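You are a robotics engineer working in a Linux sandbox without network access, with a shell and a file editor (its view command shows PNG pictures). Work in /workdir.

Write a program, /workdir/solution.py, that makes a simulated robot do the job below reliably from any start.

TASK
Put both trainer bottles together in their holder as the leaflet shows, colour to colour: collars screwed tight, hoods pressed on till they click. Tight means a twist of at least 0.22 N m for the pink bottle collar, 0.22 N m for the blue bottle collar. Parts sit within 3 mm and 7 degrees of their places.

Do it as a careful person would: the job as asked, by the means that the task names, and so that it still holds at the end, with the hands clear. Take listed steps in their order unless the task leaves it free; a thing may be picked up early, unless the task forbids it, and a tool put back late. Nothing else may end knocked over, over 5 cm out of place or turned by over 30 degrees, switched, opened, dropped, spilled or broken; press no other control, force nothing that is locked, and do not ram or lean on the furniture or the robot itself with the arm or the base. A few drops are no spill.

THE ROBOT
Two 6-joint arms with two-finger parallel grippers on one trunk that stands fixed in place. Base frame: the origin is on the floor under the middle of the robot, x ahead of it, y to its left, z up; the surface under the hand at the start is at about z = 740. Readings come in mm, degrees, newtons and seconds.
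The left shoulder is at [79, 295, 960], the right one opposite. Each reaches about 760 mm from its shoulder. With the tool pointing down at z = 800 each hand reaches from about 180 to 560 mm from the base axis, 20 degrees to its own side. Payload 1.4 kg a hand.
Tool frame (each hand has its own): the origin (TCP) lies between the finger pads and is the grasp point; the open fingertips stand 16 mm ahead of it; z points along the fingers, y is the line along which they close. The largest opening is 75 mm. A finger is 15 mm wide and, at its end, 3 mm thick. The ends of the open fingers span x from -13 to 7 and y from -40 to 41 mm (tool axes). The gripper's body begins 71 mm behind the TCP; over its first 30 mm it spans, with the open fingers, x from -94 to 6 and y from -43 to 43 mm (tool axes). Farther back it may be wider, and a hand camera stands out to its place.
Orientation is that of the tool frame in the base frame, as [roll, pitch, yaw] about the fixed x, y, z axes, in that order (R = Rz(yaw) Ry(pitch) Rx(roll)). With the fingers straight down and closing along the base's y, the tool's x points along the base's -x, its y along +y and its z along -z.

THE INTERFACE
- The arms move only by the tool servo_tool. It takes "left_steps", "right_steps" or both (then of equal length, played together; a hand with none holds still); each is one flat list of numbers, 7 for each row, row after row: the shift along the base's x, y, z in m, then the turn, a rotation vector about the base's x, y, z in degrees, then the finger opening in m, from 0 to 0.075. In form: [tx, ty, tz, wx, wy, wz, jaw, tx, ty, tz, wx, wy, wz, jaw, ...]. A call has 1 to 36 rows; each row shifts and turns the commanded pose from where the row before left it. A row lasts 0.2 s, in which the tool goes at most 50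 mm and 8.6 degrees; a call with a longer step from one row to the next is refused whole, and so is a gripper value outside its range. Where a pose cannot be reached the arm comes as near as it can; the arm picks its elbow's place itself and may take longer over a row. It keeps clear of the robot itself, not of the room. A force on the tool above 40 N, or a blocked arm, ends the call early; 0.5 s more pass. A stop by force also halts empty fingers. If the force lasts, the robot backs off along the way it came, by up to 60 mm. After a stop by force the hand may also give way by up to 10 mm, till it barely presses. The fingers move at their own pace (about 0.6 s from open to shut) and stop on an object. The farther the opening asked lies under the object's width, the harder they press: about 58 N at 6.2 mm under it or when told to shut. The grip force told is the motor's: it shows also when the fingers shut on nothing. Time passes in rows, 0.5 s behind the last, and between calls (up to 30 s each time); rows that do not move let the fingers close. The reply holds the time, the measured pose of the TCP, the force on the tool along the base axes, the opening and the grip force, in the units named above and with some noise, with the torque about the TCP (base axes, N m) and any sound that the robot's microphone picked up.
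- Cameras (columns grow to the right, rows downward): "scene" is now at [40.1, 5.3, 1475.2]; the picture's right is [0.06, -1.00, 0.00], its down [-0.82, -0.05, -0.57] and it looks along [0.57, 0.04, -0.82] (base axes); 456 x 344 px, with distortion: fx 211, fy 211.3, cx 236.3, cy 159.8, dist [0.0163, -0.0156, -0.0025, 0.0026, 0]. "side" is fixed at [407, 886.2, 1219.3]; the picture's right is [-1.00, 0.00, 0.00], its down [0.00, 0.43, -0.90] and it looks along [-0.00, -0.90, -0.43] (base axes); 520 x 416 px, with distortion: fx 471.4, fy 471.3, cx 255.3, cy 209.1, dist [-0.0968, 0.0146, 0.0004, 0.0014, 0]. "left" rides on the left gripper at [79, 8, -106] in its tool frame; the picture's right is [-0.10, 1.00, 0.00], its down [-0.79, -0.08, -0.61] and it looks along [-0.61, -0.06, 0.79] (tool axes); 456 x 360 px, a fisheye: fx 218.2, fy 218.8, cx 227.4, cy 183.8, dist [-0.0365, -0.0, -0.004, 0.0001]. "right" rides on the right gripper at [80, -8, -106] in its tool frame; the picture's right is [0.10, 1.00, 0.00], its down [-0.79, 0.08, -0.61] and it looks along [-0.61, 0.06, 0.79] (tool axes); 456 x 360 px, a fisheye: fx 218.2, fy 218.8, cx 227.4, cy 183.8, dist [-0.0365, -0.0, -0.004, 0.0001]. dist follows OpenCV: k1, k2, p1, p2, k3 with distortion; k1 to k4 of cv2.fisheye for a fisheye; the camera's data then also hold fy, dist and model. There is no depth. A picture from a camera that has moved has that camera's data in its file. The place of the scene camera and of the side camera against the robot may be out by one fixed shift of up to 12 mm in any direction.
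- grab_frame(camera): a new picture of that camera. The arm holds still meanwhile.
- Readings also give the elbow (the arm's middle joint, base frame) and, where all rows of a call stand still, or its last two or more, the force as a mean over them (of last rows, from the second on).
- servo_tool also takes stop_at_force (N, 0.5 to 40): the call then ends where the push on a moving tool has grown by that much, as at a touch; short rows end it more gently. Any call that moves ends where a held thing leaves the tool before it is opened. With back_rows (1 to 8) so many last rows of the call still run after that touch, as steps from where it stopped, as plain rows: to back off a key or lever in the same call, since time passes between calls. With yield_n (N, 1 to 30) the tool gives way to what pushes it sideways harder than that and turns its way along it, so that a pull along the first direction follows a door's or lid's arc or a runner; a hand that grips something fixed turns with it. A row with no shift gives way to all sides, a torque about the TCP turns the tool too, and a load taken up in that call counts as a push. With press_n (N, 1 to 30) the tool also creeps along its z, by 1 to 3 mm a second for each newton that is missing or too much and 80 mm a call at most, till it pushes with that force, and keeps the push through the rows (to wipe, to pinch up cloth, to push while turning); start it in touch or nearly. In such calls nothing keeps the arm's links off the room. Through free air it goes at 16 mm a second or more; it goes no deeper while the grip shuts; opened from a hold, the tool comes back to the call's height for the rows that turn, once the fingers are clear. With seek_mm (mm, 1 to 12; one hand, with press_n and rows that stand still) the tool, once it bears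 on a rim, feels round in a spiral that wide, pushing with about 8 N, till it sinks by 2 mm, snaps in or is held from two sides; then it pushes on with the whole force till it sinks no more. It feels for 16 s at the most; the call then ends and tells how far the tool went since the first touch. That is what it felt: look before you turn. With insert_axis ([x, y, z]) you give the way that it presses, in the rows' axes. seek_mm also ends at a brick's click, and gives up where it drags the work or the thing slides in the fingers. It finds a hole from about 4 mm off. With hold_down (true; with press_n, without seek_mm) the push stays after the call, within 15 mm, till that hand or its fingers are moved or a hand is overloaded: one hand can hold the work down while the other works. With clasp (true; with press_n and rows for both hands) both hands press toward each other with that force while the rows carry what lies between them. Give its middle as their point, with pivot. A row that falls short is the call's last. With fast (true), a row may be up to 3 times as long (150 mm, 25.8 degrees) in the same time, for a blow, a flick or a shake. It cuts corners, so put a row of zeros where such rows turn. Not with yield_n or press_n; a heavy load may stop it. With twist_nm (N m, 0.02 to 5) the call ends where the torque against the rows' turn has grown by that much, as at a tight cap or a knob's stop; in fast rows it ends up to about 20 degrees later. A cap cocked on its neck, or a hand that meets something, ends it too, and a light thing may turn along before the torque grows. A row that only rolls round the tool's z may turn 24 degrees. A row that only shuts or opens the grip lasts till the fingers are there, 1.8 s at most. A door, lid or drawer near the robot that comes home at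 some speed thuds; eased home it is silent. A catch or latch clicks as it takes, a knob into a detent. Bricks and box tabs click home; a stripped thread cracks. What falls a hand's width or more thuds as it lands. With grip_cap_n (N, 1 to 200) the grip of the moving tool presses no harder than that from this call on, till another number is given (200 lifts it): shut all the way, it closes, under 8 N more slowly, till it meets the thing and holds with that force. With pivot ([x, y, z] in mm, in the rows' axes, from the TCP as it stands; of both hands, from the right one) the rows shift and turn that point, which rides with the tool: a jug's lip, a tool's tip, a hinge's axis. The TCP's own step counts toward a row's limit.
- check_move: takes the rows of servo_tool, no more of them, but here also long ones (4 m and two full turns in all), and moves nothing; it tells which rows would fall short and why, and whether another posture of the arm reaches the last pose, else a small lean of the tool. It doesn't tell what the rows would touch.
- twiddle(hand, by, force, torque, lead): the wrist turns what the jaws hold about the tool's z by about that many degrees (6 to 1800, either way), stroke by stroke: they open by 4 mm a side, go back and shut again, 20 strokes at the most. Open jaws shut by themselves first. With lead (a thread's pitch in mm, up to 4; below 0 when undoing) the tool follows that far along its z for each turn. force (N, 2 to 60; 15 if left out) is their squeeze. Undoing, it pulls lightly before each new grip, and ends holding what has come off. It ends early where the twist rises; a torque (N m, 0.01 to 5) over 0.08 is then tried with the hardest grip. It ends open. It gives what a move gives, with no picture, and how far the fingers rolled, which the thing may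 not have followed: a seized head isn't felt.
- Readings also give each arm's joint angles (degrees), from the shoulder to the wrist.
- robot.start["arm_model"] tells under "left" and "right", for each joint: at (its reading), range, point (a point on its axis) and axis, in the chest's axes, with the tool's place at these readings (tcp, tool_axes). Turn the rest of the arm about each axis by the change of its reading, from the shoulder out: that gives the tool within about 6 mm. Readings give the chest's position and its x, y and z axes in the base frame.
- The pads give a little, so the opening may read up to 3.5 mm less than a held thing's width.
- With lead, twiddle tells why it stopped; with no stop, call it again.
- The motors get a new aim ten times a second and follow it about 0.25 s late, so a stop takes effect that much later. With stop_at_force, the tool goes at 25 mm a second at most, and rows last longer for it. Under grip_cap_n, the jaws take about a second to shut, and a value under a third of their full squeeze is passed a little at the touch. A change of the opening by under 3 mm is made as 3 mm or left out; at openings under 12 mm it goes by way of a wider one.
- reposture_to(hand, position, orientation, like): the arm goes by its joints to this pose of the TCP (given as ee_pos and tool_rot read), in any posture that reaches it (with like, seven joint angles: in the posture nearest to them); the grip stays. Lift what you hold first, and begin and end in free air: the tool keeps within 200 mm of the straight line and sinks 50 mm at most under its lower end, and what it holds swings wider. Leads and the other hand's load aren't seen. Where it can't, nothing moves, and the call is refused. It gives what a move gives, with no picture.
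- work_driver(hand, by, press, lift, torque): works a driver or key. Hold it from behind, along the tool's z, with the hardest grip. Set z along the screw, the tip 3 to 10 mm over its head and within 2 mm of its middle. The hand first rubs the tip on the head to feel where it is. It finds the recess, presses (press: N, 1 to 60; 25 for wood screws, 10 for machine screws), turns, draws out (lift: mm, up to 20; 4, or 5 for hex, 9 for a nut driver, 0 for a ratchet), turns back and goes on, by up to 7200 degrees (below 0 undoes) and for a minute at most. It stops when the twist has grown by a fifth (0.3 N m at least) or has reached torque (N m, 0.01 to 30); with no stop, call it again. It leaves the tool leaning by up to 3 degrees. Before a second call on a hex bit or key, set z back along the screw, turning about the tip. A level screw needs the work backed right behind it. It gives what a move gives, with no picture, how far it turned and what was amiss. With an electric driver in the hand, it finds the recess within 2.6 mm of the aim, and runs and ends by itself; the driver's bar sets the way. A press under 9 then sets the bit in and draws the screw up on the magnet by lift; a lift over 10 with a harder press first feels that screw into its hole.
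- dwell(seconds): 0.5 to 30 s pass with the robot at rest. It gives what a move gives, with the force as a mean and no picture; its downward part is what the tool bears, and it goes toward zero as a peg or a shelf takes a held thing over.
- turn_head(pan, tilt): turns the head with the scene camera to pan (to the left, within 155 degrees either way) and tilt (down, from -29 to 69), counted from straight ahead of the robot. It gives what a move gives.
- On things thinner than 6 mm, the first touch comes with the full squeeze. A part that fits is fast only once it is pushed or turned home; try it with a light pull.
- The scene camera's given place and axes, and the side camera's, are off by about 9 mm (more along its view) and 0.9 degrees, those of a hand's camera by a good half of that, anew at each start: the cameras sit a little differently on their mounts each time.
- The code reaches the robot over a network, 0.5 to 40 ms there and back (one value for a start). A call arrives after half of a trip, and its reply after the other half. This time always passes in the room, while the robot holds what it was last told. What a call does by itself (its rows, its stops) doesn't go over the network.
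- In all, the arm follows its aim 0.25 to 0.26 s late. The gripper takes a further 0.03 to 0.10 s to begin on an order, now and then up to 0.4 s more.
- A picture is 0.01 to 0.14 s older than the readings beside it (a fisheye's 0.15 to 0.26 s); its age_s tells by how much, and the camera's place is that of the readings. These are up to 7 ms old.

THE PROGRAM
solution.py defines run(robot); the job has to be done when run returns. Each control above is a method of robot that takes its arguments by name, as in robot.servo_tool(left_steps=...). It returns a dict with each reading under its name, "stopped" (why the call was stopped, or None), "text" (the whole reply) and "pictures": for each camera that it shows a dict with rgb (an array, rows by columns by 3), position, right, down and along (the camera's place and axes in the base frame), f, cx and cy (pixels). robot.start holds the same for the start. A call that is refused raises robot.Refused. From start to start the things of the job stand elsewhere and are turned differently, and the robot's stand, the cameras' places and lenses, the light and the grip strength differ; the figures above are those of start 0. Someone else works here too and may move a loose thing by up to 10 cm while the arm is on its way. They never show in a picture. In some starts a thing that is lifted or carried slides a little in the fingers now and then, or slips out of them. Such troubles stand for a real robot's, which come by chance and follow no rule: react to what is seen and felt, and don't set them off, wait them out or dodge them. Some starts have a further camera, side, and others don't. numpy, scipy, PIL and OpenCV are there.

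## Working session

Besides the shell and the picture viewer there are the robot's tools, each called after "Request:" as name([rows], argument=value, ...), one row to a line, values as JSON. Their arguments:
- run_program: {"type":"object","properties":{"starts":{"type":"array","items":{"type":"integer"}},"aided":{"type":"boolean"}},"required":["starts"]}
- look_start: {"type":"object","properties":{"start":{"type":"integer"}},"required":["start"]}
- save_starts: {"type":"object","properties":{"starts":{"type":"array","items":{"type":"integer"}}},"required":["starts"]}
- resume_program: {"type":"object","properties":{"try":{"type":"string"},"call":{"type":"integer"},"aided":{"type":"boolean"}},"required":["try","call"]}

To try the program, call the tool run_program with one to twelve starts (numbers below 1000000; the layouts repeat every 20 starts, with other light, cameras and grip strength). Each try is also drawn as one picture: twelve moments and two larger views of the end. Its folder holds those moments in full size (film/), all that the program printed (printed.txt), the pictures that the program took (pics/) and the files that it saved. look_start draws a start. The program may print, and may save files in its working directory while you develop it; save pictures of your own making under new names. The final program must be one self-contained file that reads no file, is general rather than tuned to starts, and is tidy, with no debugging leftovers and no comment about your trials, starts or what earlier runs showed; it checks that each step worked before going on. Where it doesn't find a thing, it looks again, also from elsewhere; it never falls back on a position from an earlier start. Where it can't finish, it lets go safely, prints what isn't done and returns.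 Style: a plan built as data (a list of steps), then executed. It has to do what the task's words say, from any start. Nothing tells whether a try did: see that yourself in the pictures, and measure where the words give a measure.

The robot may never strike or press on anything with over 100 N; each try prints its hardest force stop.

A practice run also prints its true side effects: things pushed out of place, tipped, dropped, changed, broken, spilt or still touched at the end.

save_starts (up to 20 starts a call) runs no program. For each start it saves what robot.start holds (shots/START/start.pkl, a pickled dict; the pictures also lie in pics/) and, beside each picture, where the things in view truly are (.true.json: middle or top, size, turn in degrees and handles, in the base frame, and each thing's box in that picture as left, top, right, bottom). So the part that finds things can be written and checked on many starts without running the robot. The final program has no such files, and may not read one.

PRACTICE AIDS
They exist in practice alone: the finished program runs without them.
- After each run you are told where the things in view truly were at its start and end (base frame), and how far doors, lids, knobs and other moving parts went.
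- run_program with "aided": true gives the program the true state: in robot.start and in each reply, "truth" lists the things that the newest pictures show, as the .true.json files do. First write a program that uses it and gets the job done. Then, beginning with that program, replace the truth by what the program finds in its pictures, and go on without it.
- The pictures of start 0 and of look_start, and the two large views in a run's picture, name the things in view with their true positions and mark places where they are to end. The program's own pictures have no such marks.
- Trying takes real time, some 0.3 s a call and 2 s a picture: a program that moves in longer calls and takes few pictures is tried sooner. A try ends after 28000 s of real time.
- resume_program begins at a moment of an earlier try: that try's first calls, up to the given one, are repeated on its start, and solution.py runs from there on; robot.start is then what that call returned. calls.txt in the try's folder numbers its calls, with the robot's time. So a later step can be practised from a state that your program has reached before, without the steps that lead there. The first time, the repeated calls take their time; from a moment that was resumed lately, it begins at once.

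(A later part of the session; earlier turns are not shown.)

```bash
cd /workdir/src; cat e_planner.py f_rig.py
```

```text
# ---------------------------------------------------------------- keeping clear

PLATFORM_EDGE, PLATFORM_TOP = 172., 865.
TRAY_RIM = 12.
CLEAR, LINK_MARGIN = 14., 10.
JOINT_SWEEP = np.array([1, 1, 1, .6, .5, .3])
TILTS = (0, 10, 20, 30, 38, 46, 54, 62, 70)
SIDE_GRIPS = ((-50, 18), (-56, 14), (-62, 8), (-68, 2))
SIDE_APPROACH, SHORT_STROKE = 50., 20
PINCH = np.array([1.5, 0., 10.5])
REST_POSTURE = np.array([25., 0., 100., 60., 0., 0.])


@dataclass(frozen=True)
class Handling:
    """How a kind of part is taken and put on; heights in mm."""
    grasp: float      # of the pinch over the part's foot
    width: float      # of the part between the fingers
    force: float      # of the grip, N
    lift: float       # till it is free of what it stood on
    seat: float       # of its foot over the bottle's, when it is home
    clear: float      # over the seat, where it is free to move sideways
    mouth: float      # over the seat, where it has to be in line
    drop: float       # over the seat, where it is let go
    rest: float       # over the seat, the most at which it counts as on
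    rim: float        # over the seat, of what it has to meet


HANDLING = dict(
    bottle=Handling(grasp=74, width=53, force=20, lift=55, seat=0, clear=20, mouth=20, drop=2, rest=8, rim=20),
    ring=Handling(grasp=3, width=52, force=15, lift=65, seat=90, clear=22, mouth=22, drop=5, rest=12, rim=22),
    straw=Handling(grasp=97, width=14.5, force=12, lift=65, seat=26.6, clear=86, mouth=2, drop=1, rest=4, rim=86),
    teat=Handling(grasp=33, width=11, force=7, lift=45, seat=114.2, clear=10, mouth=6, drop=1, rest=4, rim=8),
    collar=Handling(grasp=13, width=51.5, force=20, lift=45, seat=96.2, clear=58, mouth=21, drop=0, rest=11, rim=20),
    hood=Handling(grasp=11, width=51.5, force=15, lift=45, seat=115.2, clear=39, mouth=7, drop=0, rest=4.5, rim=8),
)


class Stuck(Exception):
    """A step did not work out."""


def gripper_balls(jaw):
    """Balls (x, y, z, radius) that cover a gripper and its camera, in the tool frame."""
    balls = [(x, y, -78, 19) for x in (-76, -44, -12) for y in (-26, 0, 26)]
    balls += [(-44, 0, -105, 33), (-44, 0, -138, 35), (82, 0, -112, 18), (50, 0, -110, 8), (15, 0, -110, 8)]
    for z, side in itertools.product((14, 7, -2, -12, -24, -36, -49, -62), (1, -1)):
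        half, back = np.interp(z, *FINGER_THICKNESS) / 2, np.interp(z, *FINGER_BACK) - 12 * (z < -55)
        for x in np.linspace(FINGER_FRONT - half, back + min(half, 5), int((FINGER_FRONT - back) / 14) + 2):
            balls.append((x, side * (jaw / 2 + half), z, half))
    return np.array(balls)


def part_balls(part):
    """Small balls round a part, in its own frame."""
    shape, angle = part.shape, np.linspace(0, 2 * np.pi, 10, endpoint=False)
    balls = [np.c_[r * np.cos(angle), r * np.sin(angle), z + 0 * angle, 2 + 0 * angle]
             for r, z in shape.corners[cv2.convexHull(shape.corners.astype(np.float32), returnPoints=False)[:, 0]]]
    if shape.handle is not None:
        balls += [[(flip * r, 0, z, 6)] for r, z in shape.handle for flip in (1, -1)]
    return np.concatenate(balls)


def placed(pose, balls):
    return np.c_[pose.apply(balls[:, :3]), balls[:, 3]]


def load_balls(world, arm):
    return [placed(part.place, part_balls(part)) for part in world.known() if part.arm is arm]


def link_balls(arm, q):
    _, points, axes = forward(arm.hand, q + arm.bend(q))
    kink = points[2] + rz(q[0]) @ ry(q[1] + q[2]) @ [FOREARM[0], 0, 40]
    line = np.linspace(0, 1, 5)[:, None]
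    centres = np.r_[points[1] + line * (points[2] - points[1]), kink + line * (points[3] - kink),
                    [points[4], points[4] - 60 * axes[4]]]
    return np.c_[centres + arm.x[Arm.FOOT], np.r_[[48] * 5, [42] * 5, 40, 42]]


def arm_balls(arm, q, body):
    """Balls round a whole arm, as the other arm has to respect them."""
    return np.r_[placed(arm.tool(q), body), link_balls(arm, q) + [0, 0, 0, LINK_MARGIN]]


def gap(a, b):
    return (cdist(a[:, :3], b[:, :3]) - a[:, 3:] - b[:, 3]).min()


def columns(part):
    """Upright cylinders (x, y, radius, top) that cover a part."""
    pose, shape = part.pose, part.shape
    if pose.lean > 15:
        balls = placed(pose, part_balls(part))
        return [(x, y, 12, z + r) for x, y, z, r in balls]
    found = [(*pose.p[:2], shape.radius, pose.p[2] + dict(straw=88, teat=20).get(part.kind, shape.top)),
             (*pose.p[:2], 8, pose.p[2] + shape.top)]
    if shape.handle is not None:
        found += [(*pose.apply(np.array([flip * r, 0, 0]))[:2], 6, pose.p[2] + z)
                  for r, z in ((32, 7), (41, 6), (50, -4)) for flip in (1, -1)]
    return found


class Space:
    """Measures the room round an arm; without are parts that it may touch, others are the other arm's postures."""

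    def __init__(self, world, hand, jaw, without=(), others=None, loaded=True):
        self.arm, other = world.arms[hand], world.arms[OTHER[hand]]
        self.body = gripper_balls(jaw)
        self.load = load_balls(world, self.arm) if loaded else []
        standing_parts = [p for p in world.known() if not p.arm and p not in without]
        self.columns = np.array([c for p in standing_parts for c in columns(p)] + [(0, 0, 0, 0)]
                                + [stand for part, stand in world.stands.items() if part not in without])
        self.back = world.back
        other_body = np.concatenate([gripper_balls(other.jaw)] + load_balls(world, other))
        postures = [other.q] if others is None else others
        self.other = np.concatenate([arm_balls(other, q, other_body) for q in postures] + [np.zeros((1, 4))])

    def to_things(self, balls):
        aside = norm(balls[:, None, :2] - self.columns[:, :2]) - self.columns[:, 2]
        above = balls[:, 2:3] - self.columns[:, 3]
        gaps = np.hypot(np.maximum(aside, 0), np.maximum(above, 0)) + np.minimum(np.maximum(aside, above), 0)
        return (gaps.min(1) - balls[:, 3]).min()

    def clearance(self, q):
        """The least distance of the hand and its load from anything, less a margin for what is known roughly."""
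        tool = self.arm.tool(q)
        hand, links = placed(tool, self.body), link_balls(self.arm, q)
        x, _, z, r = np.r_[hand, links[-2:]].T
        gaps = [(z - r - TABLE - TRAY - np.clip(r, 0, TRAY_RIM)).min() + CLEAR / 2,
                (np.maximum(x - PLATFORM_EDGE, z - PLATFORM_TOP) - r).min() - 8,
                (np.maximum(.82 * (self.back - x) + .57 * (z - TABLE), z - 1020) - r).min() + CLEAR]
        hand = np.concatenate([hand] + [placed(tool, balls) for balls in self.load])
        return min(*gaps, self.to_things(hand), gap(np.r_[hand, links + [0, 0, 0, LINK_MARGIN]], self.other) - 10)

    def comfort(self, poses):
        """Over 0 where the arm can take all the poses, up to 1 where it has plenty of room in each."""
        postures = [self.arm.joints_for(pose) for pose in poses]
        room = min(joint_room(q) for q in postures)
        if room < 2:
            return -1.
        return min((room - 2) / 14, (min(self.clearance(q) for q in postures) - 3) / CLEAR, 1)

    def route(self, goal):
        """Postures on a free way to the goal: grows a tree of free stretches from each end till the two meet."""
        start, rng = self.arm.q, np.random.default_rng(0)
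        ends = [(q, self.clearance(q) - 2) for q in (start, goal)]

        def length(way):
            return sum(np.degrees(norm((b - a) * JOINT_SWEEP)) for a, b in zip(way, way[1:]))

        def clear(q):
            return self.clearance(q) >= min(CLEAR, *(room + .5 * length([q, end]) for end, room in ends))

        def free(a, b):
            steps = np.linspace(0, 1, int(length([a, b]) / 2) + 3)[1:-1]
            return all(clear(a + t * (b - a)) for t in rng.permutation(steps))

        def detours(q):
            tool, outward = self.arm.tool(q), rz(q[0])[:, 0]
            for up, back in ((35, 0), (70, 0), (70, 60), (120, 40)):
                yield self.arm.joints_for(tool.moved(up * UP - back * outward))
            yield np.r_[q[0], rest_posture(self.arm.hand)[1:]]
            while True:
                yield q + np.radians(rng.normal([0, -8, 0, -5, 0, 0], [14, 14, 18, 20, 18, 25]) * rng.uniform(.3, 1.6))

        def tidy(way):
            for i, j in itertools.combinations(range(len(way)), 2):
                if j > i + 1 and free(way[i], way[j]):
                    return tidy(way[:i + 1] + way[j:])
            return way

        if free(start, goal):
            return [start, goal]
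        trees = [[start]], [[goal]]
        for vias in itertools.islice(zip(detours(start), detours(goal)), 250):
            for via in vias:
                if joint_room(via) > 2 and clear(via):
                    joined = [next((branch for branch in sorted(tree, key=lambda b: length(b + [via]))[:4]
                                    if free(branch[-1], via)), None) for tree in trees]
                    if all(joined):
                        return tidy(joined[0] + [via] + joined[1][::-1])
                    for tree, branch in zip(trees, joined):
                        tree += [branch + [via]] if branch else []
        raise Stuck(f"no free way for the {self.arm.hand} arm")


def rest_posture(hand):
    return np.radians(REST_POSTURE * [SIDE[hand], 1, 1, 1, 1, 1])


def bearing(hand, point):
    """Degrees from straight ahead to the point, as seen from the arm's shoulder."""
    away = point - shoulder(hand)
    return np.degrees(np.arctan2(away[1], away[0]))


def heading(tool):
    """Degrees from straight ahead to the side of a tool that is away from its camera."""
    return np.degrees(np.arctan2(-tool.R[0, 1], tool.R[1, 1]))


def upright(point, degrees=0.):
    return Pose(rz(np.radians(degrees)), point)


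def levelled(pose):
    return Pose(rz(pose.yaw), pose.p) if pose.lean < 15 else pose


def opening(part):
    return min(OPEN, HANDLING[part.kind].width + (15 if part.fitted else 26))


def grip_on(kind, yaw, tilt):
    """The tool's pose in the frame of a part that it grips."""
    R = pointing(yaw, tilt)
    return Pose(R, UP * HANDLING[kind].grasp - R @ PINCH)


def push_on(kind, tilt):
    """The tool's pose in the frame of a part whose top its shut fingers touch."""
    R = pointing(0, tilt)
    return Pose(R, UP * SHAPES[kind].top - R @ [FINGER_FRONT, 0, FINGER_TIP])


def ease(space, tool, rises):
    """How well a pose of the tool, and those above it, suit the arm."""
    turn = abs(wrap(heading(tool) - bearing(space.arm.hand, tool.p), 360))
    comfort = space.comfort([tool.moved(UP * rise) for rise in rises]) if turn < 125 else -1
    return np.sqrt(comfort) - (turn / 200) ** 2 if comfort > .07 else -np.inf


@dataclass
class Way:
    """How a hand works at a seat: its pose in the part's frame, the part's turn, and how much farther that can go."""
    merit: float
    hand: str
    grip: Pose
    spin: float
    stroke: float

    def tool(self, foot, turned=0.):
        return upright(foot, self.spin - turned) @ self.grip


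def plan_put(world, hand, part, grip):
    """The best way to have a part at its seat with a given grip; a collar needs room for a stroke."""
    how, seat = HANDLING[part.kind], world.seat(part)
    below = [p for p in world.stack(part.colour) if p.kind != "ring" or part.kind == "collar"]
    space = Space(world, hand, min(OPEN, how.width + 15), without=[part, *below], others=[], loaded=False)
    spins = bearing(hand, seat.p) - heading(grip) + np.arange(120, -121, -10.)
    if part.kind == "ring":
        spins = np.degrees(seat.yaw) + np.array([0, 180])
    merits = [ease(space, upright(seat.p, spin) @ grip, (0, 25, how.clear + 20)) for spin in spins]
    ways = []
    for k, (merit, spin) in enumerate(zip(merits, spins)):
        stroke = 10 * len(list(itertools.takewhile(np.isfinite, merits[k + 1:k + 16]))) * (part.kind == "collar")
        if part.kind == "collar":
            merit = merit / 2 + stroke / 110 if stroke >= 30 else -np.inf
        ways.append(Way(merit, hand, grip, spin, stroke))
    return max(ways, key=lambda way: way.merit)


def plan_work(world, part, grips):
    """The best way for either hand to work on a part at its seat; of equal ones, that with the earlier grip."""
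    ways = [(plan_put(world, hand, part, grip), k) for k, grip in enumerate(grips) for hand in SIDE]
    way, _ = max(ways, key=lambda option: option[0].merit - .04 * option[1])
    if way.merit == -np.inf:
        raise Stuck(f"no way to get at the {part}")
    return way


def lift_of(world, part):
    """How far a part has to rise to be free."""
    how = HANDLING[part.kind]
    return 10 + (max(how.lift, how.clear + 10) if norm((part.pose.p - world.seat(part).p)[:2]) < 20 else how.lift)


def plan_take(world, part):
    """The hand and the grip that suit both the part's place and its seat best."""
    start, options = levelled(part.pose), []
    below = [p for p in world.known() if p.fitted and norm((p.pose.p - start.p)[:2]) < 20]
    rises = (0, 25, lift_of(world, part))
    for hand in sorted(SIDE, key=lambda hand: -SIDE[hand] * start.p[1]):
        space = Space(world, hand, opening(part), without=[part, *below], others=[])
        for tilt in TILTS:
            liking = -(abs(tilt - (0 if part.kind == "collar" else 15)) / 60) ** 1.5
            if part.kind == "ring":
                choices = [([side + skewed], (skewed / 100) ** 2) for side in (90, -90) for skewed in range(-50, 51, 10)]
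            else:
                choices = [(range(-180, 180, 10), 0)]
            for yaws, cost in choices:
                merit, yaw = max((ease(space, start @ grip_on(part.kind, yaw, tilt), rises), yaw) for yaw in yaws)
                if merit > -np.inf:
                    grip = grip_on(part.kind, yaw, tilt)
                    options.append((merit + liking - cost + plan_put(world, hand, part, grip).merit, hand, grip))
        merit, hand, grip = max(options, key=lambda option: option[0], default=(-np.inf, None, None))
        if merit > 1.2 + .8 * (part.kind == "collar"):
            break
    if merit == -np.inf:
        raise Stuck(f"no way to carry the {part}")
    return hand, grip


def plan_tightening(world, collar):
    """The ways for one hand to hold the bottle, with a handle between its fingers, and the other to turn the collar."""
    feet, options = (world.parts[collar.colour, "bottle"].pose.p, world.seat(collar).p), []
    body = gripper_balls(62)

    def reachable(space, foot, grip, way_in):
        found = {}
        for spin in range(175, -180, -5):
            tool = upright(foot, spin) @ grip
            comfort = space.comfort([tool, tool.moved(way_in(tool))])
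            if comfort > 0:
                found[spin] = comfort, arm_balls(space.arm, space.arm.joints_for(tool), body)
        return found

    for hands in OTHER.items():
        holding, turning = (Space(world, hand, 68, without=world.stack(collar.colour), others=[]) for hand in hands)
        grips = [grip_on("collar", 0, tilt) for tilt in (0, 15, 30, 40, 48, 55, 62)]
        strokes = [(grip, reachable(turning, feet[1], grip, lambda tool: 40 * UP)) for grip in grips]
        for tilt, lower in SIDE_GRIPS:
            hold = grip_on("bottle", 0, tilt).moved(-lower * UP)
            holds = reachable(holding, feet[0], hold, lambda tool: -SIDE_APPROACH * tool.R[:, 2])
            for (spin, (comfort, held)), (grip, turned) in itertools.product(holds.items(), strokes):
                merits = {k: min(comfort, other, (gap(held, balls) - 6) / 20) for k, (other, balls) in turned.items()}
                for first in merits:
                    merit = min(merits.get(first - k, 0) for k in range(0, SHORT_STROKE + 1, 5))
                    if merit > 0:
                        options.append((Way(merit, hands[0], hold, spin, 0), Way(merit, hands[1], grip, first, SHORT_STROKE)))
    if not options:
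        raise Stuck(f"no room for both hands at the {collar}")
    return max(options, key=lambda ways: ways[0].merit)


def plan_view(world, hand, point, across, others, without):
    """A posture from which the hand's camera sees a point from near and low, at right angles to a heading if given."""
    arm, space, options = world.arms[hand], Space(world, hand, OPEN, without=(), others=others), []
    sight, back_to_tool = Space(world, hand, OPEN, without=without, others=[]), arm.mount().p
    for heading, dip, distance, aside in itertools.product(range(-180, 180, 12), (20, 30, 42, 55), (220, 250, 280, 320, 370), (0, -25, 25)):
        square = 1 if across is None else abs(np.sin(np.radians(heading - across)))
        options.append((square * np.cos(np.radians(dip)) * (210 / distance) ** .7 - abs(aside) / 400, heading, dip, distance, aside))
    for _, heading, dip, distance, aside in sorted(options, reverse=True):
        ray, R = rz(np.radians(heading)) @ ry(np.radians(dip))[:, 0], pointing(heading + aside, 56 - dip)
        q = arm.joints_for(Pose(R, point - distance * ray - R @ back_to_tool))
        if joint_room(q) > 5 and space.clearance(q) > CLEAR:
            line = np.c_[point - np.linspace(45, distance, 12)[:, None] * ray, np.full(12, 12.)]
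            if sight.to_things(line) > 0:
                return q
    return None


# ---------------------------------------------------------------- moving and looking

SURVEY = [(330, 330, 960, 0, 5), (300, 430, 955, -35, 25), (440, 400, 950, -75, 5),
          (420, 230, 955, -45, 35), (400, 135, 950, -10, 15), (330, 190, 960, 45, 20)]
SEARCH_SHIFTS = [(10., 0., 10.), (70., 20., 15.), (-30., 50., 10.)]
ROW_SHIFT, ROW_TURN, CALL_ROWS = 45., np.radians(8.), 36


def between(a, b, count):
    """So many poses in even steps from a to b, without a."""
    gap = a.gap(b)
    return [a.nudged(gap * (k + 1) / count) for k in range(count)]


class Rig:
    """The robot with what it knows: sends rows to the arms and feeds their pictures to the world."""

    def __init__(self, robot):
        self.robot, self.world = robot, World(robot.start)
        self.arms = self.world.arms
        self.aim = {hand: read_pose(robot.start, hand) for hand in SIDE}
        self.jaw = dict.fromkeys(SIDE, OPEN)
        self.reading, self.way_out, self.taken_from, self.heard = {}, {}, {}, ""
        self.shifts = itertools.cycle(np.array(SEARCH_SHIFTS))
        self.note(robot.start)

    def note(self, reply):
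        self.reading = {**self.reading, **reply}
        self.heard += str(reply.get("heard") or "")
        for hand, arm in self.arms.items():
            arm.q, arm.jaw = read_joints(self.reading, hand), self.reading[hand + "_gripper_width"]
            exact = inverse(hand, read_pose(self.reading, hand))
            if exact is not None and abs(exact - arm.q).max() < .003:
                arm.q = exact

    def send(self, paths, rest=1, **options):
        """Plays each hand's poses (as the motors read them), then rests some rows; tells why it stopped, if it did."""
        rows = {}
        for hand, path in paths.items():
            poses = [self.aim[hand]]
            for pose in path:
                gap = poses[-1].gap(pose)
                poses += between(poses[-1], pose, int(max(norm(gap[3:]) / ROW_SHIFT, norm(gap[:3]) / ROW_TURN)) + 1)
            rows[hand], self.aim[hand] = [a.gap(b) for a, b in zip(poses, poses[1:])], poses[-1]
        count = max(len(steps) for steps in rows.values()) + rest
        for first in range(0, count, CALL_ROWS):
            call = {}
            for hand, steps in rows.items():
                padded = (steps + [np.zeros(6)] * count)[first:min(count, first + CALL_ROWS)]
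                call[hand + "_steps"] = [float(v) for step in padded
                                         for v in (*step[3:] / 1000, *np.degrees(step[:3]), self.jaw[hand] / 1000)]
            reply = self.robot.servo_tool(**call, **options)
            self.note(reply)
            if reply["stopped"]:
                self.aim.update({hand: read_pose(reply, hand) for hand in paths})
                return reply["stopped"]
        return None

    def sweep(self, hand, way):
        """Poses for the rows along a way of postures, gentle at both ends."""
        fine = np.concatenate([np.linspace(a, b, 16, endpoint=False) for a, b in zip(way, way[1:])] + [way[-1:]])
        poses = [forward(hand, q)[0] for q in fine]
        gaps = np.array([a.gap(b) for a, b in zip(poses, poses[1:])])
        effort = np.max([norm(gaps[:, 3:]) / 40, norm(gaps[:, :3]) / np.radians(7.3),
                         abs(np.diff(fine, axis=0)).max(1) / np.radians(7)], 0)
        along = np.r_[0, np.cumsum(effort + 1e-9)]
        shares = np.r_[.45, np.ones(int(along[-1])), .6, .25].cumsum()
        marks = shares / shares[-1] * along[-1]
        return [forward(hand, np.array([np.interp(m, along, joint) for joint in fine.T]))[0] for m in marks]

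    def postures(self, hand, pose):
        q = self.arms[hand].joints_for(pose)
        if joint_room(q) < -4:
            raise Stuck(f"out of the {hand} arm's reach")
        return q

    def withdraw(self, hand):
        """Takes a hand that is close to its work back the way it came."""
        if hand in self.way_out:
            self.glide(hand, self.way_out.pop(hand), pace=15)

    def travel(self, hand, goal):
        """Takes the arm to a posture by a free way, if need be after clearing the other arm away."""
        self.withdraw(hand)
        jaw, other = max(self.arms[hand].jaw, self.jaw[hand]), OTHER[hand]
        try:
            space = Space(self.world, hand, jaw)
            if space.clearance(goal) < min(5, Space(self.world, hand, jaw, others=[]).clearance(goal)):
                raise Stuck("the other arm is in the way")
            way = space.route(goal)
        except Stuck:
            self.withdraw(other)
            self.follow(other, Space(self.world, other, OPEN).route(rest_posture(other)))
            way = Space(self.world, hand, jaw).route(goal)
        if norm(goal - way[0]) > .02:
            self.follow(hand, way)

    def follow(self, hand, way):
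        stopped = self.send({hand: self.sweep(hand, way)})
        if stopped or norm(read_pose(self.reading, hand).p - forward(hand, way[-1])[0].p) > 20:
            raise Stuck(f"the {hand} arm did not get through: {stopped}")

    def glide(self, hand, goal, pace=20., **options):
        """Moves the tool straight to a true pose, pace mm a row. On a short way the arm's present lag will last."""
        here, target = read_pose(self.reading, hand), forward(hand, self.postures(hand, goal))[0]
        target = target.nudged(here.gap(self.aim[hand]) * .85 * np.exp(-norm(target.p - here.p) / 30))
        count = int(norm(target.p - self.aim[hand].p) / pace) + 1
        return self.send({hand: between(self.aim[hand], target, count)}, **options)

    def trace(self, hand, path, **options):
        """Moves the tool through true poses, one a row."""
        return self.send({hand: [forward(hand, self.postures(hand, pose))[0] for pose in path]}, **options)

    def fingers(self, hand, jaw, force=None):
        self.jaw[hand] = jaw
        if self.send({hand: []}, rest=3, **({"grip_cap_n": force} if force else {})):
            self.send({hand: []}, rest=3)

    def shoot(self, hand):
        arm = self.arms[hand]
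        return Shot(arm, self.robot.grab_frame(camera=hand)["pictures"][hand]["rgb"], arm.q, arm.jaw)

    def look(self, hand):
        return self.world.observe(self.shoot(hand))

    def tour(self, shift):
        """Pictures of the table from several sides, each hand over its own half."""
        shots = []
        for x, y, z, yaw, tilt in SURVEY:
            goals = {}
            for hand, side in SIDE.items():
                place = (np.array([x, y, z + 100 * bool(load_balls(self.world, self.arms[hand]))]) + shift) * [1, side, 1]
                goal = inverse(hand, Pose(pointing(side * yaw, tilt), place))
                goals[hand] = goal if joint_room(goal) > 0 else self.arms[hand].q
            for hand in goals if self.world.known() and not shots else ():
                self.travel(hand, goals[hand])
            self.send({hand: self.sweep(hand, [self.arms[hand].q, goal]) for hand, goal in goals.items()})
            shots += [self.shoot(hand) for hand in SIDE]
        return shots

    def survey(self):
        """Looks the table over, calibrates the arms and finds the parts."""
        world, shots = self.world, self.tour(np.zeros(3))
        world.calibrate(shots)
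        world.find(shots, list(world.parts.values()), standing, 8)
        for shot in shots:
            world.observe(shot)
        for kind in ("straw", "teat"):
            world.sort_by_colour(kind)
        world.note_fixtures()

    def search(self):
        """Looks the table over again, each time from other places."""
        self.world.recheck(self.tour(next(self.shifts)))
```

```bash
cd /workdir/src; cat g_skills.py
```

```text
# ---------------------------------------------------------------- the job

IN_GRIP = np.r_[np.radians([1., 2., 1.5]), 1.3, .6, 1.3]
PITCH, TWIST, TWIST_GRIP, HOLD_GRIP = 3., .36, 30, 25
MOST_PUSH = 33.


class Worker(Rig):
    """The steps of the job and the moves that they are made of."""

    def watch(self, hands, part):
        """The best support for a part in the hands' pictures; full if they can't show it."""
        return max((seen[part] for seen in map(self.look, hands) if part in seen), default=1.)

    def offset(self, part):
        return part.pose.p - self.world.seat(part).p

    def squeezing(self, hand, width):
        return abs(self.arms[hand].jaw - width) < 5 and self.reading[hand + "_grip_force"] > 2

    def post(self, way, part):
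        """Sets the other hand where its camera sees the seat and it is out of the way."""
        world, how, seat = self.world, HANDLING[part.kind], self.world.seat(part).p
        tools = [way.tool(seat + UP * (how.clear + 20))] + [way.tool(seat, k) for k in np.linspace(0, way.stroke, 6)]
        visits = [self.postures(way.hand, tool) for tool in tools] + [self.arms[way.hand].q]
        stack, hand = [world.parts[part.colour, "well"], *world.stack(part.colour)], OTHER[way.hand]
        post = plan_view(world, hand, seat + UP * how.rim, heading(way.tool(seat, way.stroke / 2)), visits, stack)
        self.withdraw(hand)
        self.jaw[hand] = OPEN
        self.travel(hand, rest_posture(hand) if post is None else post)

    def approach(self, hand, part, grip, way_in):
        """Brings the tool to a pose in a part's frame, by sight, from the end of the way in."""
        arm = self.arms[hand]

        def goal(share):
            return (levelled(part.pose) @ grip).moved(share * way_in)

        turn = wrap(heading(goal(0)) - bearing(hand, part.pose.p), 360) - wrap(heading(arm.tool()) - bearing(hand, part.pose.p), 360)
        swung = [arm.tool().turned(rz(np.radians(k)), part.pose.p) for k in np.linspace(0, turn, int(abs(turn) / 7.7) + 2)[1:]]
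        if hand in self.way_out and norm(swung[-1].gap(goal(0)) * np.repeat([80, 1], 3)) < 8:
            self.trace(hand, swung)
        else:
            self.withdraw(hand)
            self.travel(hand, self.postures(hand, goal(1)))
            self.world.loosen([part], spread(0, 2, 2, 0) * (not part.fitted))
            if self.watch([hand], part) < SEEN:
                raise Stuck(f"the {part} is not where it was")
            self.way_out[hand] = goal(1)
            self.glide(hand, goal(.55))
            self.look(hand)
            self.glide(hand, goal(0), pace=10)
        self.way_out[hand] = goal(1)
        self.look(hand)
        for _ in range(3):
            if norm((arm.tool().p - goal(0).p) * [1, 1, 1.3]) > 1.3:
                self.glide(hand, goal(0))

    def shut(self, hand, part, force):
        """Shuts the fingers on a part, higher up if they meet something wider."""
        width = HANDLING[part.kind].width
        for _ in range(3):
            if part.kind in SOFT:
                self.fingers(hand, width + 5, 200)
                self.fingers(hand, width - 3)
            else:
                self.fingers(hand, 0, force)
            if self.squeezing(hand, width):
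                return
            wider = self.arms[hand].jaw > width
            self.fingers(hand, opening(part))
            if not wider:
                break
            self.glide(hand, self.arms[hand].tool().moved(2 * UP))
        raise Stuck(f"the fingers did not get the {part}")

    def grasp(self, hand, part, grip, rise, force):
        """Gets a part between the fingers; from then on it goes with the hand."""
        arm = self.arms[hand]
        self.jaw[hand] = opening(part)
        self.approach(hand, part, grip, rise * UP)
        self.shut(hand, part, force)
        place = arm.tool().inverse() @ part.pose
        place.p -= (place.apply(UP * HANDLING[part.kind].grasp)[1]) * np.array([0, 1, 0])
        self.world.put(part, place, IN_GRIP, arm)

    def release(self, part, pose, deviations):
        hand = part.arm.hand
        self.fingers(hand, min(OPEN, part.arm.jaw + 15))
        self.world.put(part, pose, deviations)

    def holding(self, part):
        """Tells by the fingers and by sight whether a part is still in the hand, and how it sits there."""
        hand, how = part.arm.hand, HANDLING[part.kind]
        if not self.squeezing(hand, how.width):
            return False
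        self.world.loosen([part], IN_GRIP)
        if self.watch([hand], part) > SURE:
            return True
        tool = part.arm.tool()
        guesses = [part.pose.turned(expm(tool.R[:, 1] * np.radians(swing)), tool.apply(PINCH)).moved(-slid * UP)
                   for swing in (0, -12, 12, -25, 25) for slid in (0, 5, 10)]
        return self.world.refit([self.shoot(hand)], part, guesses, spread(5, 5, 4, 4))

    def check_hold(self, part):
        if not self.holding(part):
            raise Stuck(f"the {part} has left the hand")

    def hand_pose(self, part, height):
        """The tool pose that holds the part upright at a height over its seat."""
        seat, pose = self.world.seat(part), part.pose
        yaw = pose.yaw + (wrap(seat.yaw - pose.yaw, np.pi) if part.kind == "ring" else 0)
        return Pose(rz(yaw), seat.p + UP * height) @ part.place.inverse()

    def bring(self, part, height):
        """Moves a held part to a height over its seat and looks at it from both hands."""
        hand = part.arm.hand
        self.glide(hand, self.hand_pose(part, height), pace=10)
        if self.watch([hand, OTHER[hand]], part) < SURE:
            self.check_hold(part)

    def take(self, part):
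        hand, grip = plan_take(self.world, part)
        self.withdraw(hand)
        self.grasp(hand, part, grip, lift_of(self.world, part), HANDLING[part.kind].force)
        self.withdraw(hand)
        self.check_hold(part)

    def carry(self, part):
        """Takes a held part to above its seat and makes sure that the seat is there."""
        world, hand = self.world, part.arm.hand
        way = plan_put(world, hand, part, part.place.inverse())
        if way.merit == -np.inf:
            self.put_back(part)
            raise Stuck(f"no way to the seat of the {part} with this grip")
        self.post(way, part)
        world.unsettle()
        host = [world.parts[part.colour, "well"], *world.stack(part.colour)][-1]
        seen = [self.look(OTHER[hand])]
        self.travel(hand, self.postures(hand, way.tool(world.seat(part).p + UP * (HANDLING[part.kind].clear + 20))))
        self.check_hold(part)
        seen.append(self.look(hand))
        if max((s[host] for s in seen if host in s), default=1) < SEEN:
            raise Stuck(f"the {host} is not where it was")
        return way

    def put_on(self, part):
        """Lines a held part up over its seat and lowers it till it is home or bears on something."""
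        how, hand = HANDLING[part.kind], part.arm.hand
        self.way_out[hand] = self.hand_pose(part, how.clear + 20)
        if how.clear > how.mouth + 10:
            for _ in range(3):
                self.bring(part, how.clear + 5)
                if norm(self.offset(part)[:2]) < 2.5:
                    break
        self.bring(part, how.mouth + 12)
        for _ in range(4):
            for _ in range(4):
                self.bring(part, how.mouth + 4)
                if norm(self.offset(part)[:2]) < .8 and part.pose.lean < 1.5:
                    break
            self.glide(hand, self.hand_pose(part, how.drop), pace=5, stop_at_force=6, rest=2)
            self.world.loosen([part], IN_GRIP)
            self.world.unsettle()
            self.watch(SIDE, part)
            if self.offset(part)[2] < how.rest:
                return
        raise Stuck(f"the {part} does not go on")

    def put_back(self, part):
        """Sets a held part down where it was taken from."""
        hand, above = part.arm.hand, self.taken_from[part].moved(UP * (HANDLING[part.kind].lift + 10))
        self.travel(hand, self.postures(hand, above @ part.place.inverse()))
        self.way_out[hand] = self.arms[hand].tool()
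        self.glide(hand, self.taken_from[part] @ part.place.inverse(), pace=5, stop_at_force=6, rest=2)
        self.release(part, part.pose, spread(3, 3, 2, 2))

    def fit(self, part):
        """Step: puts a part on its seat; a collar is started on its thread."""
        if not part.arm:
            self.taken_from[part] = levelled(part.pose)
            self.take(part)
        way = self.carry(part)
        self.put_on(part)
        part.fitted, hand, seat = True, way.hand, self.world.seat(part).p
        if part.kind == "collar":
            return self.twist(part, way.stroke)
        self.release(part, Pose(part.pose.R, np.r_[part.pose.p[:2], seat[2]]), spread(3, 3, 1.5, 2))
        self.way_out[hand] = self.arms[hand].tool().moved(UP * (part.shape.top - HANDLING[part.kind].grasp + 25))
        self.withdraw(hand)
        support, offset = self.watch(SIDE, part), self.offset(part)
        if support < SEEN or norm(offset[:2]) > 2.6 or offset[2] > 3.5 or part.pose.lean > 6:
            part.fitted = False
            raise Stuck(f"the {part} does not sit right")

    def spiral(self, collar, degrees, pace):
        """The tool's poses for turning a held collar clockwise, with a light push."""
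        start, axis = self.hand_pose(collar, self.offset(collar)[2] - 2.5), self.world.seat(collar).p
        return [start.turned(rz(-np.radians(k)), axis).moved(-UP * np.clip(PITCH * k / 360, 0, max(self.offset(collar)[2], 0)))
                for k in np.linspace(0, degrees, int(abs(degrees) / pace) + 2)]

    def let_collar_go(self, collar):
        seat = self.world.seat(collar).p
        self.release(collar, upright(seat + UP * max(self.offset(collar)[2], 0)), spread(.5, 0, .5, 1.2))
        self.world.unsettle()

    def twist(self, collar, degrees):
        self.trace(collar.arm.hand, self.spiral(collar, degrees, 7.7), twist_nm=.3)
        self.let_collar_go(collar)

    def grasp_collar(self, collar, way, turned=0.):
        grip = levelled(collar.pose).inverse() @ way.tool(collar.pose.p, turned)
        self.grasp(way.hand, collar, grip, 45, TWIST_GRIP)

    def wrench(self, collar):
        """The way to turn a collar in long strokes, with the other hand looking on."""
        way = plan_work(self.world, collar, [grip_on("collar", 0, tilt) for tilt in TILTS])
        self.post(way, collar)
        return way

    def handles(self, colour, expected_turn=0.):
        """The direction of a ring's handles in degrees, by sight."""
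        world, ring = self.world, self.world.parts[colour, "ring"]
        world.put(ring, upright(world.seat(ring).p, np.degrees(ring.pose.yaw) - expected_turn), spread(1, 4, .8, .7))
        shots = [self.shoot(hand) for hand in SIDE]
        guesses = [upright(ring.pose.p, np.degrees(ring.pose.yaw) + k) for k in range(0, 180, 12)]
        if not world.refit(shots, ring, guesses, spread(1, 9, 1.5, 1.5)):
            raise Stuck(f"the handles of the {ring} don't show")
        for shot in shots:
            world.observe(shot)
        return np.degrees(ring.pose.yaw)

    def screw_down(self, collar):
        """Step: screws a collar down till the bottle turns along with it."""
        way, before = self.wrench(collar), self.handles(collar.colour)
        for _ in range(int(1400 / way.stroke)):
            self.grasp_collar(collar, way)
            self.twist(collar, way.stroke)
            after = self.handles(collar.colour)
            if (before - after + 5) % 180 > 5 + max(way.stroke / 5, 12) and self.offset(collar)[2] < 2:
                return
            before = after
        raise Stuck(f"the {collar} does not go down its thread")

    def turn_bottle(self, collar, direction, tolerance, tight):
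        """Turns a bottle by its collar till the handles point a given way; backward only if the collar is tight."""
        way, turn = None, 0.
        for _ in range(9):
            error = wrap(self.handles(collar.colour, turn) - direction(), 180)
            if abs(error) < tolerance:
                return
            way = way or self.wrench(collar)
            turn = np.clip(error if tight else error % 180, -way.stroke, way.stroke)
            self.grasp_collar(collar, way, (way.stroke - turn) / 2)
            self.twist(collar, turn)
        raise Stuck(f"the {collar.colour} bottle does not turn as it should")

    def torque(self, hand, axis):
        """The twist on a hand about an upright line, N m."""
        lever = (self.arms[hand].tool().p - axis) / 1000
        return self.reading[hand + "_wrist_torque"][2] + np.cross(lever, self.reading[hand + "_contact_force"])[2]

    def tighten(self, collar):
        """Step: one hand holds the bottle while the other one tightens its collar."""
        world, bottle = self.world, self.world.parts[collar.colour, "bottle"]
        hold, way = plan_tightening(world, collar)
        self.turn_bottle(collar, lambda: hold.spin, 10, False)
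        for hand in SIDE:
            self.withdraw(hand)
            self.jaw[hand] = opening(collar)
        self.travel(way.hand, self.postures(way.hand, way.tool(collar.pose.p + 45 * UP)))
        tool = hold.tool(bottle.pose.p)
        self.approach(hold.hand, bottle, levelled(bottle.pose).inverse() @ tool, -SIDE_APPROACH * tool.R[:, 2])
        self.shut(hold.hand, bottle, HOLD_GRIP)
        world.unsettle()
        for _ in range(8):
            self.grasp_collar(collar, way)
            tight = self.wring(collar, way)
            self.let_collar_go(collar)
            if tight:
                self.fingers(hold.hand, opening(bottle))
                self.withdraw(way.hand)
                return self.withdraw(hold.hand)
        raise Stuck(f"the {collar} does not get tight")

    def wring(self, collar, way):
        """Turns a held collar on in small steps; tells whether the twist has reached its mark."""
        axis = self.world.seat(collar).p
        for tool in self.spiral(collar, way.stroke, 2):
            self.trace(way.hand, [tool], rest=3)
            if self.torque(way.hand, axis) > TWIST:
                return True
        return False

    def align(self, ring):
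        """Step: turns a bottle till its handles lie along the holder."""
        collar = self.world.parts[ring.colour, "collar"]
        self.turn_bottle(collar, lambda: np.degrees(self.world.seat(ring).yaw), 2.5, True)

    def click(self, hood):
        """Step: pushes on a hood's top with shut fingers till it clicks."""
        way = plan_work(self.world, hood, [push_on("hood", tilt) for tilt in TILTS[1:]])
        hand, grip = way.hand, levelled(hood.pose).inverse() @ way.tool(hood.pose.p + 3 * UP)
        self.withdraw(hand)
        self.jaw[hand], self.heard = 0., ""
        self.approach(hand, hood, grip, 30 * UP)
        for _ in range(12):
            push = self.reading[hand + "_contact_force"][2]
            if "snap" in self.heard and push > 15 or push > MOST_PUSH:
                break
            self.send({hand: [self.aim[hand].moved(-UP * np.clip((MOST_PUSH + 3 - push) / 6, 1, 3))]}, rest=2)
        self.withdraw(hand)
        self.world.loosen([hood], spread(1, 0, .5, 2))
        if self.watch(SIDE, hood) < SEEN or "snap" not in self.heard:
            raise Stuck(f"the {hood} has not clicked")

    def recover(self):
        """After a mishap: keeps what is safely in a hand, lets go of the rest, and looks where things are."""
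        for part in self.world.known():
            if part.arm and part.fitted:
                self.let_collar_go(part)
            elif part.arm and not self.holding(part):
                self.fingers(part.arm.hand, OPEN)
                part.place = part.arm = None
        for hand, arm in self.arms.items():
            if not load_balls(self.world, arm) and self.jaw[hand] == 0 and arm.jaw > 5:
                self.fingers(hand, min(OPEN, arm.jaw + 15))
        for hand in SIDE:
            self.withdraw(hand)
        self.search()

    def finish(self):
        """Sets down whatever is still in a hand and takes both hands clear."""
        for part in self.world.known():
            if part.arm:
                self.put_back(part)
        for hand in SIDE:
            self.withdraw(hand)
        for hand in SIDE:
            self.travel(hand, rest_posture(hand))


PLAN = ([("fit", colour, kind) for kind in ("bottle", "ring", "straw", "teat") for colour in COLOURS]
        + [(action, colour, kind) for colour in COLOURS
           for action, kind in (("fit", "collar"), ("screw_down", "collar"), ("tighten", "collar"), ("align", "ring"))]
        + [(action, colour, "hood") for colour in COLOURS for action in ("fit", "click")])
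TRIES = 5


def execute(worker, plan, done):
    """Works through the plan. A step that fails is tried again, and so is one whose part has come off."""
    parts, failures = worker.world.parts, dict.fromkeys(plan, 0)
    while len(done) < len(plan) and max(failures.values()) < TRIES:
        step = action, colour, kind = next(step for step in plan if step not in done)
        try:
            if failures[step]:
                worker.recover()
                done -= {other for other in done if not parts[other[1:]].fitted}
                if step != next(other for other in plan if other not in done):
                    continue
            for part in (parts[colour, kind], parts["pink", "well"], parts["blue", "well"]):
                if part.place is None:
                    raise Stuck(f"the {part} has not been found")
            getattr(worker, action)(parts[colour, kind])
            done.add(step)
        except (Stuck, worker.robot.Refused) as trouble:
            failures[step] += 1
            print(f"{action} {colour} {kind}: {trouble}")


def run(robot):
    worker, done = Worker(robot), set()
    worker.survey()
    execute(worker, PLAN, done)
    try:
        worker.finish()
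    except (Stuck, robot.Refused) as trouble:
        print(f"The hands are not clear: {trouble}")
    left = [" ".join(step).replace("_", " ") for step in PLAN if step not in done]
    print("Not done: " + ", ".join(left) if left else "Both bottles are put together.")
```

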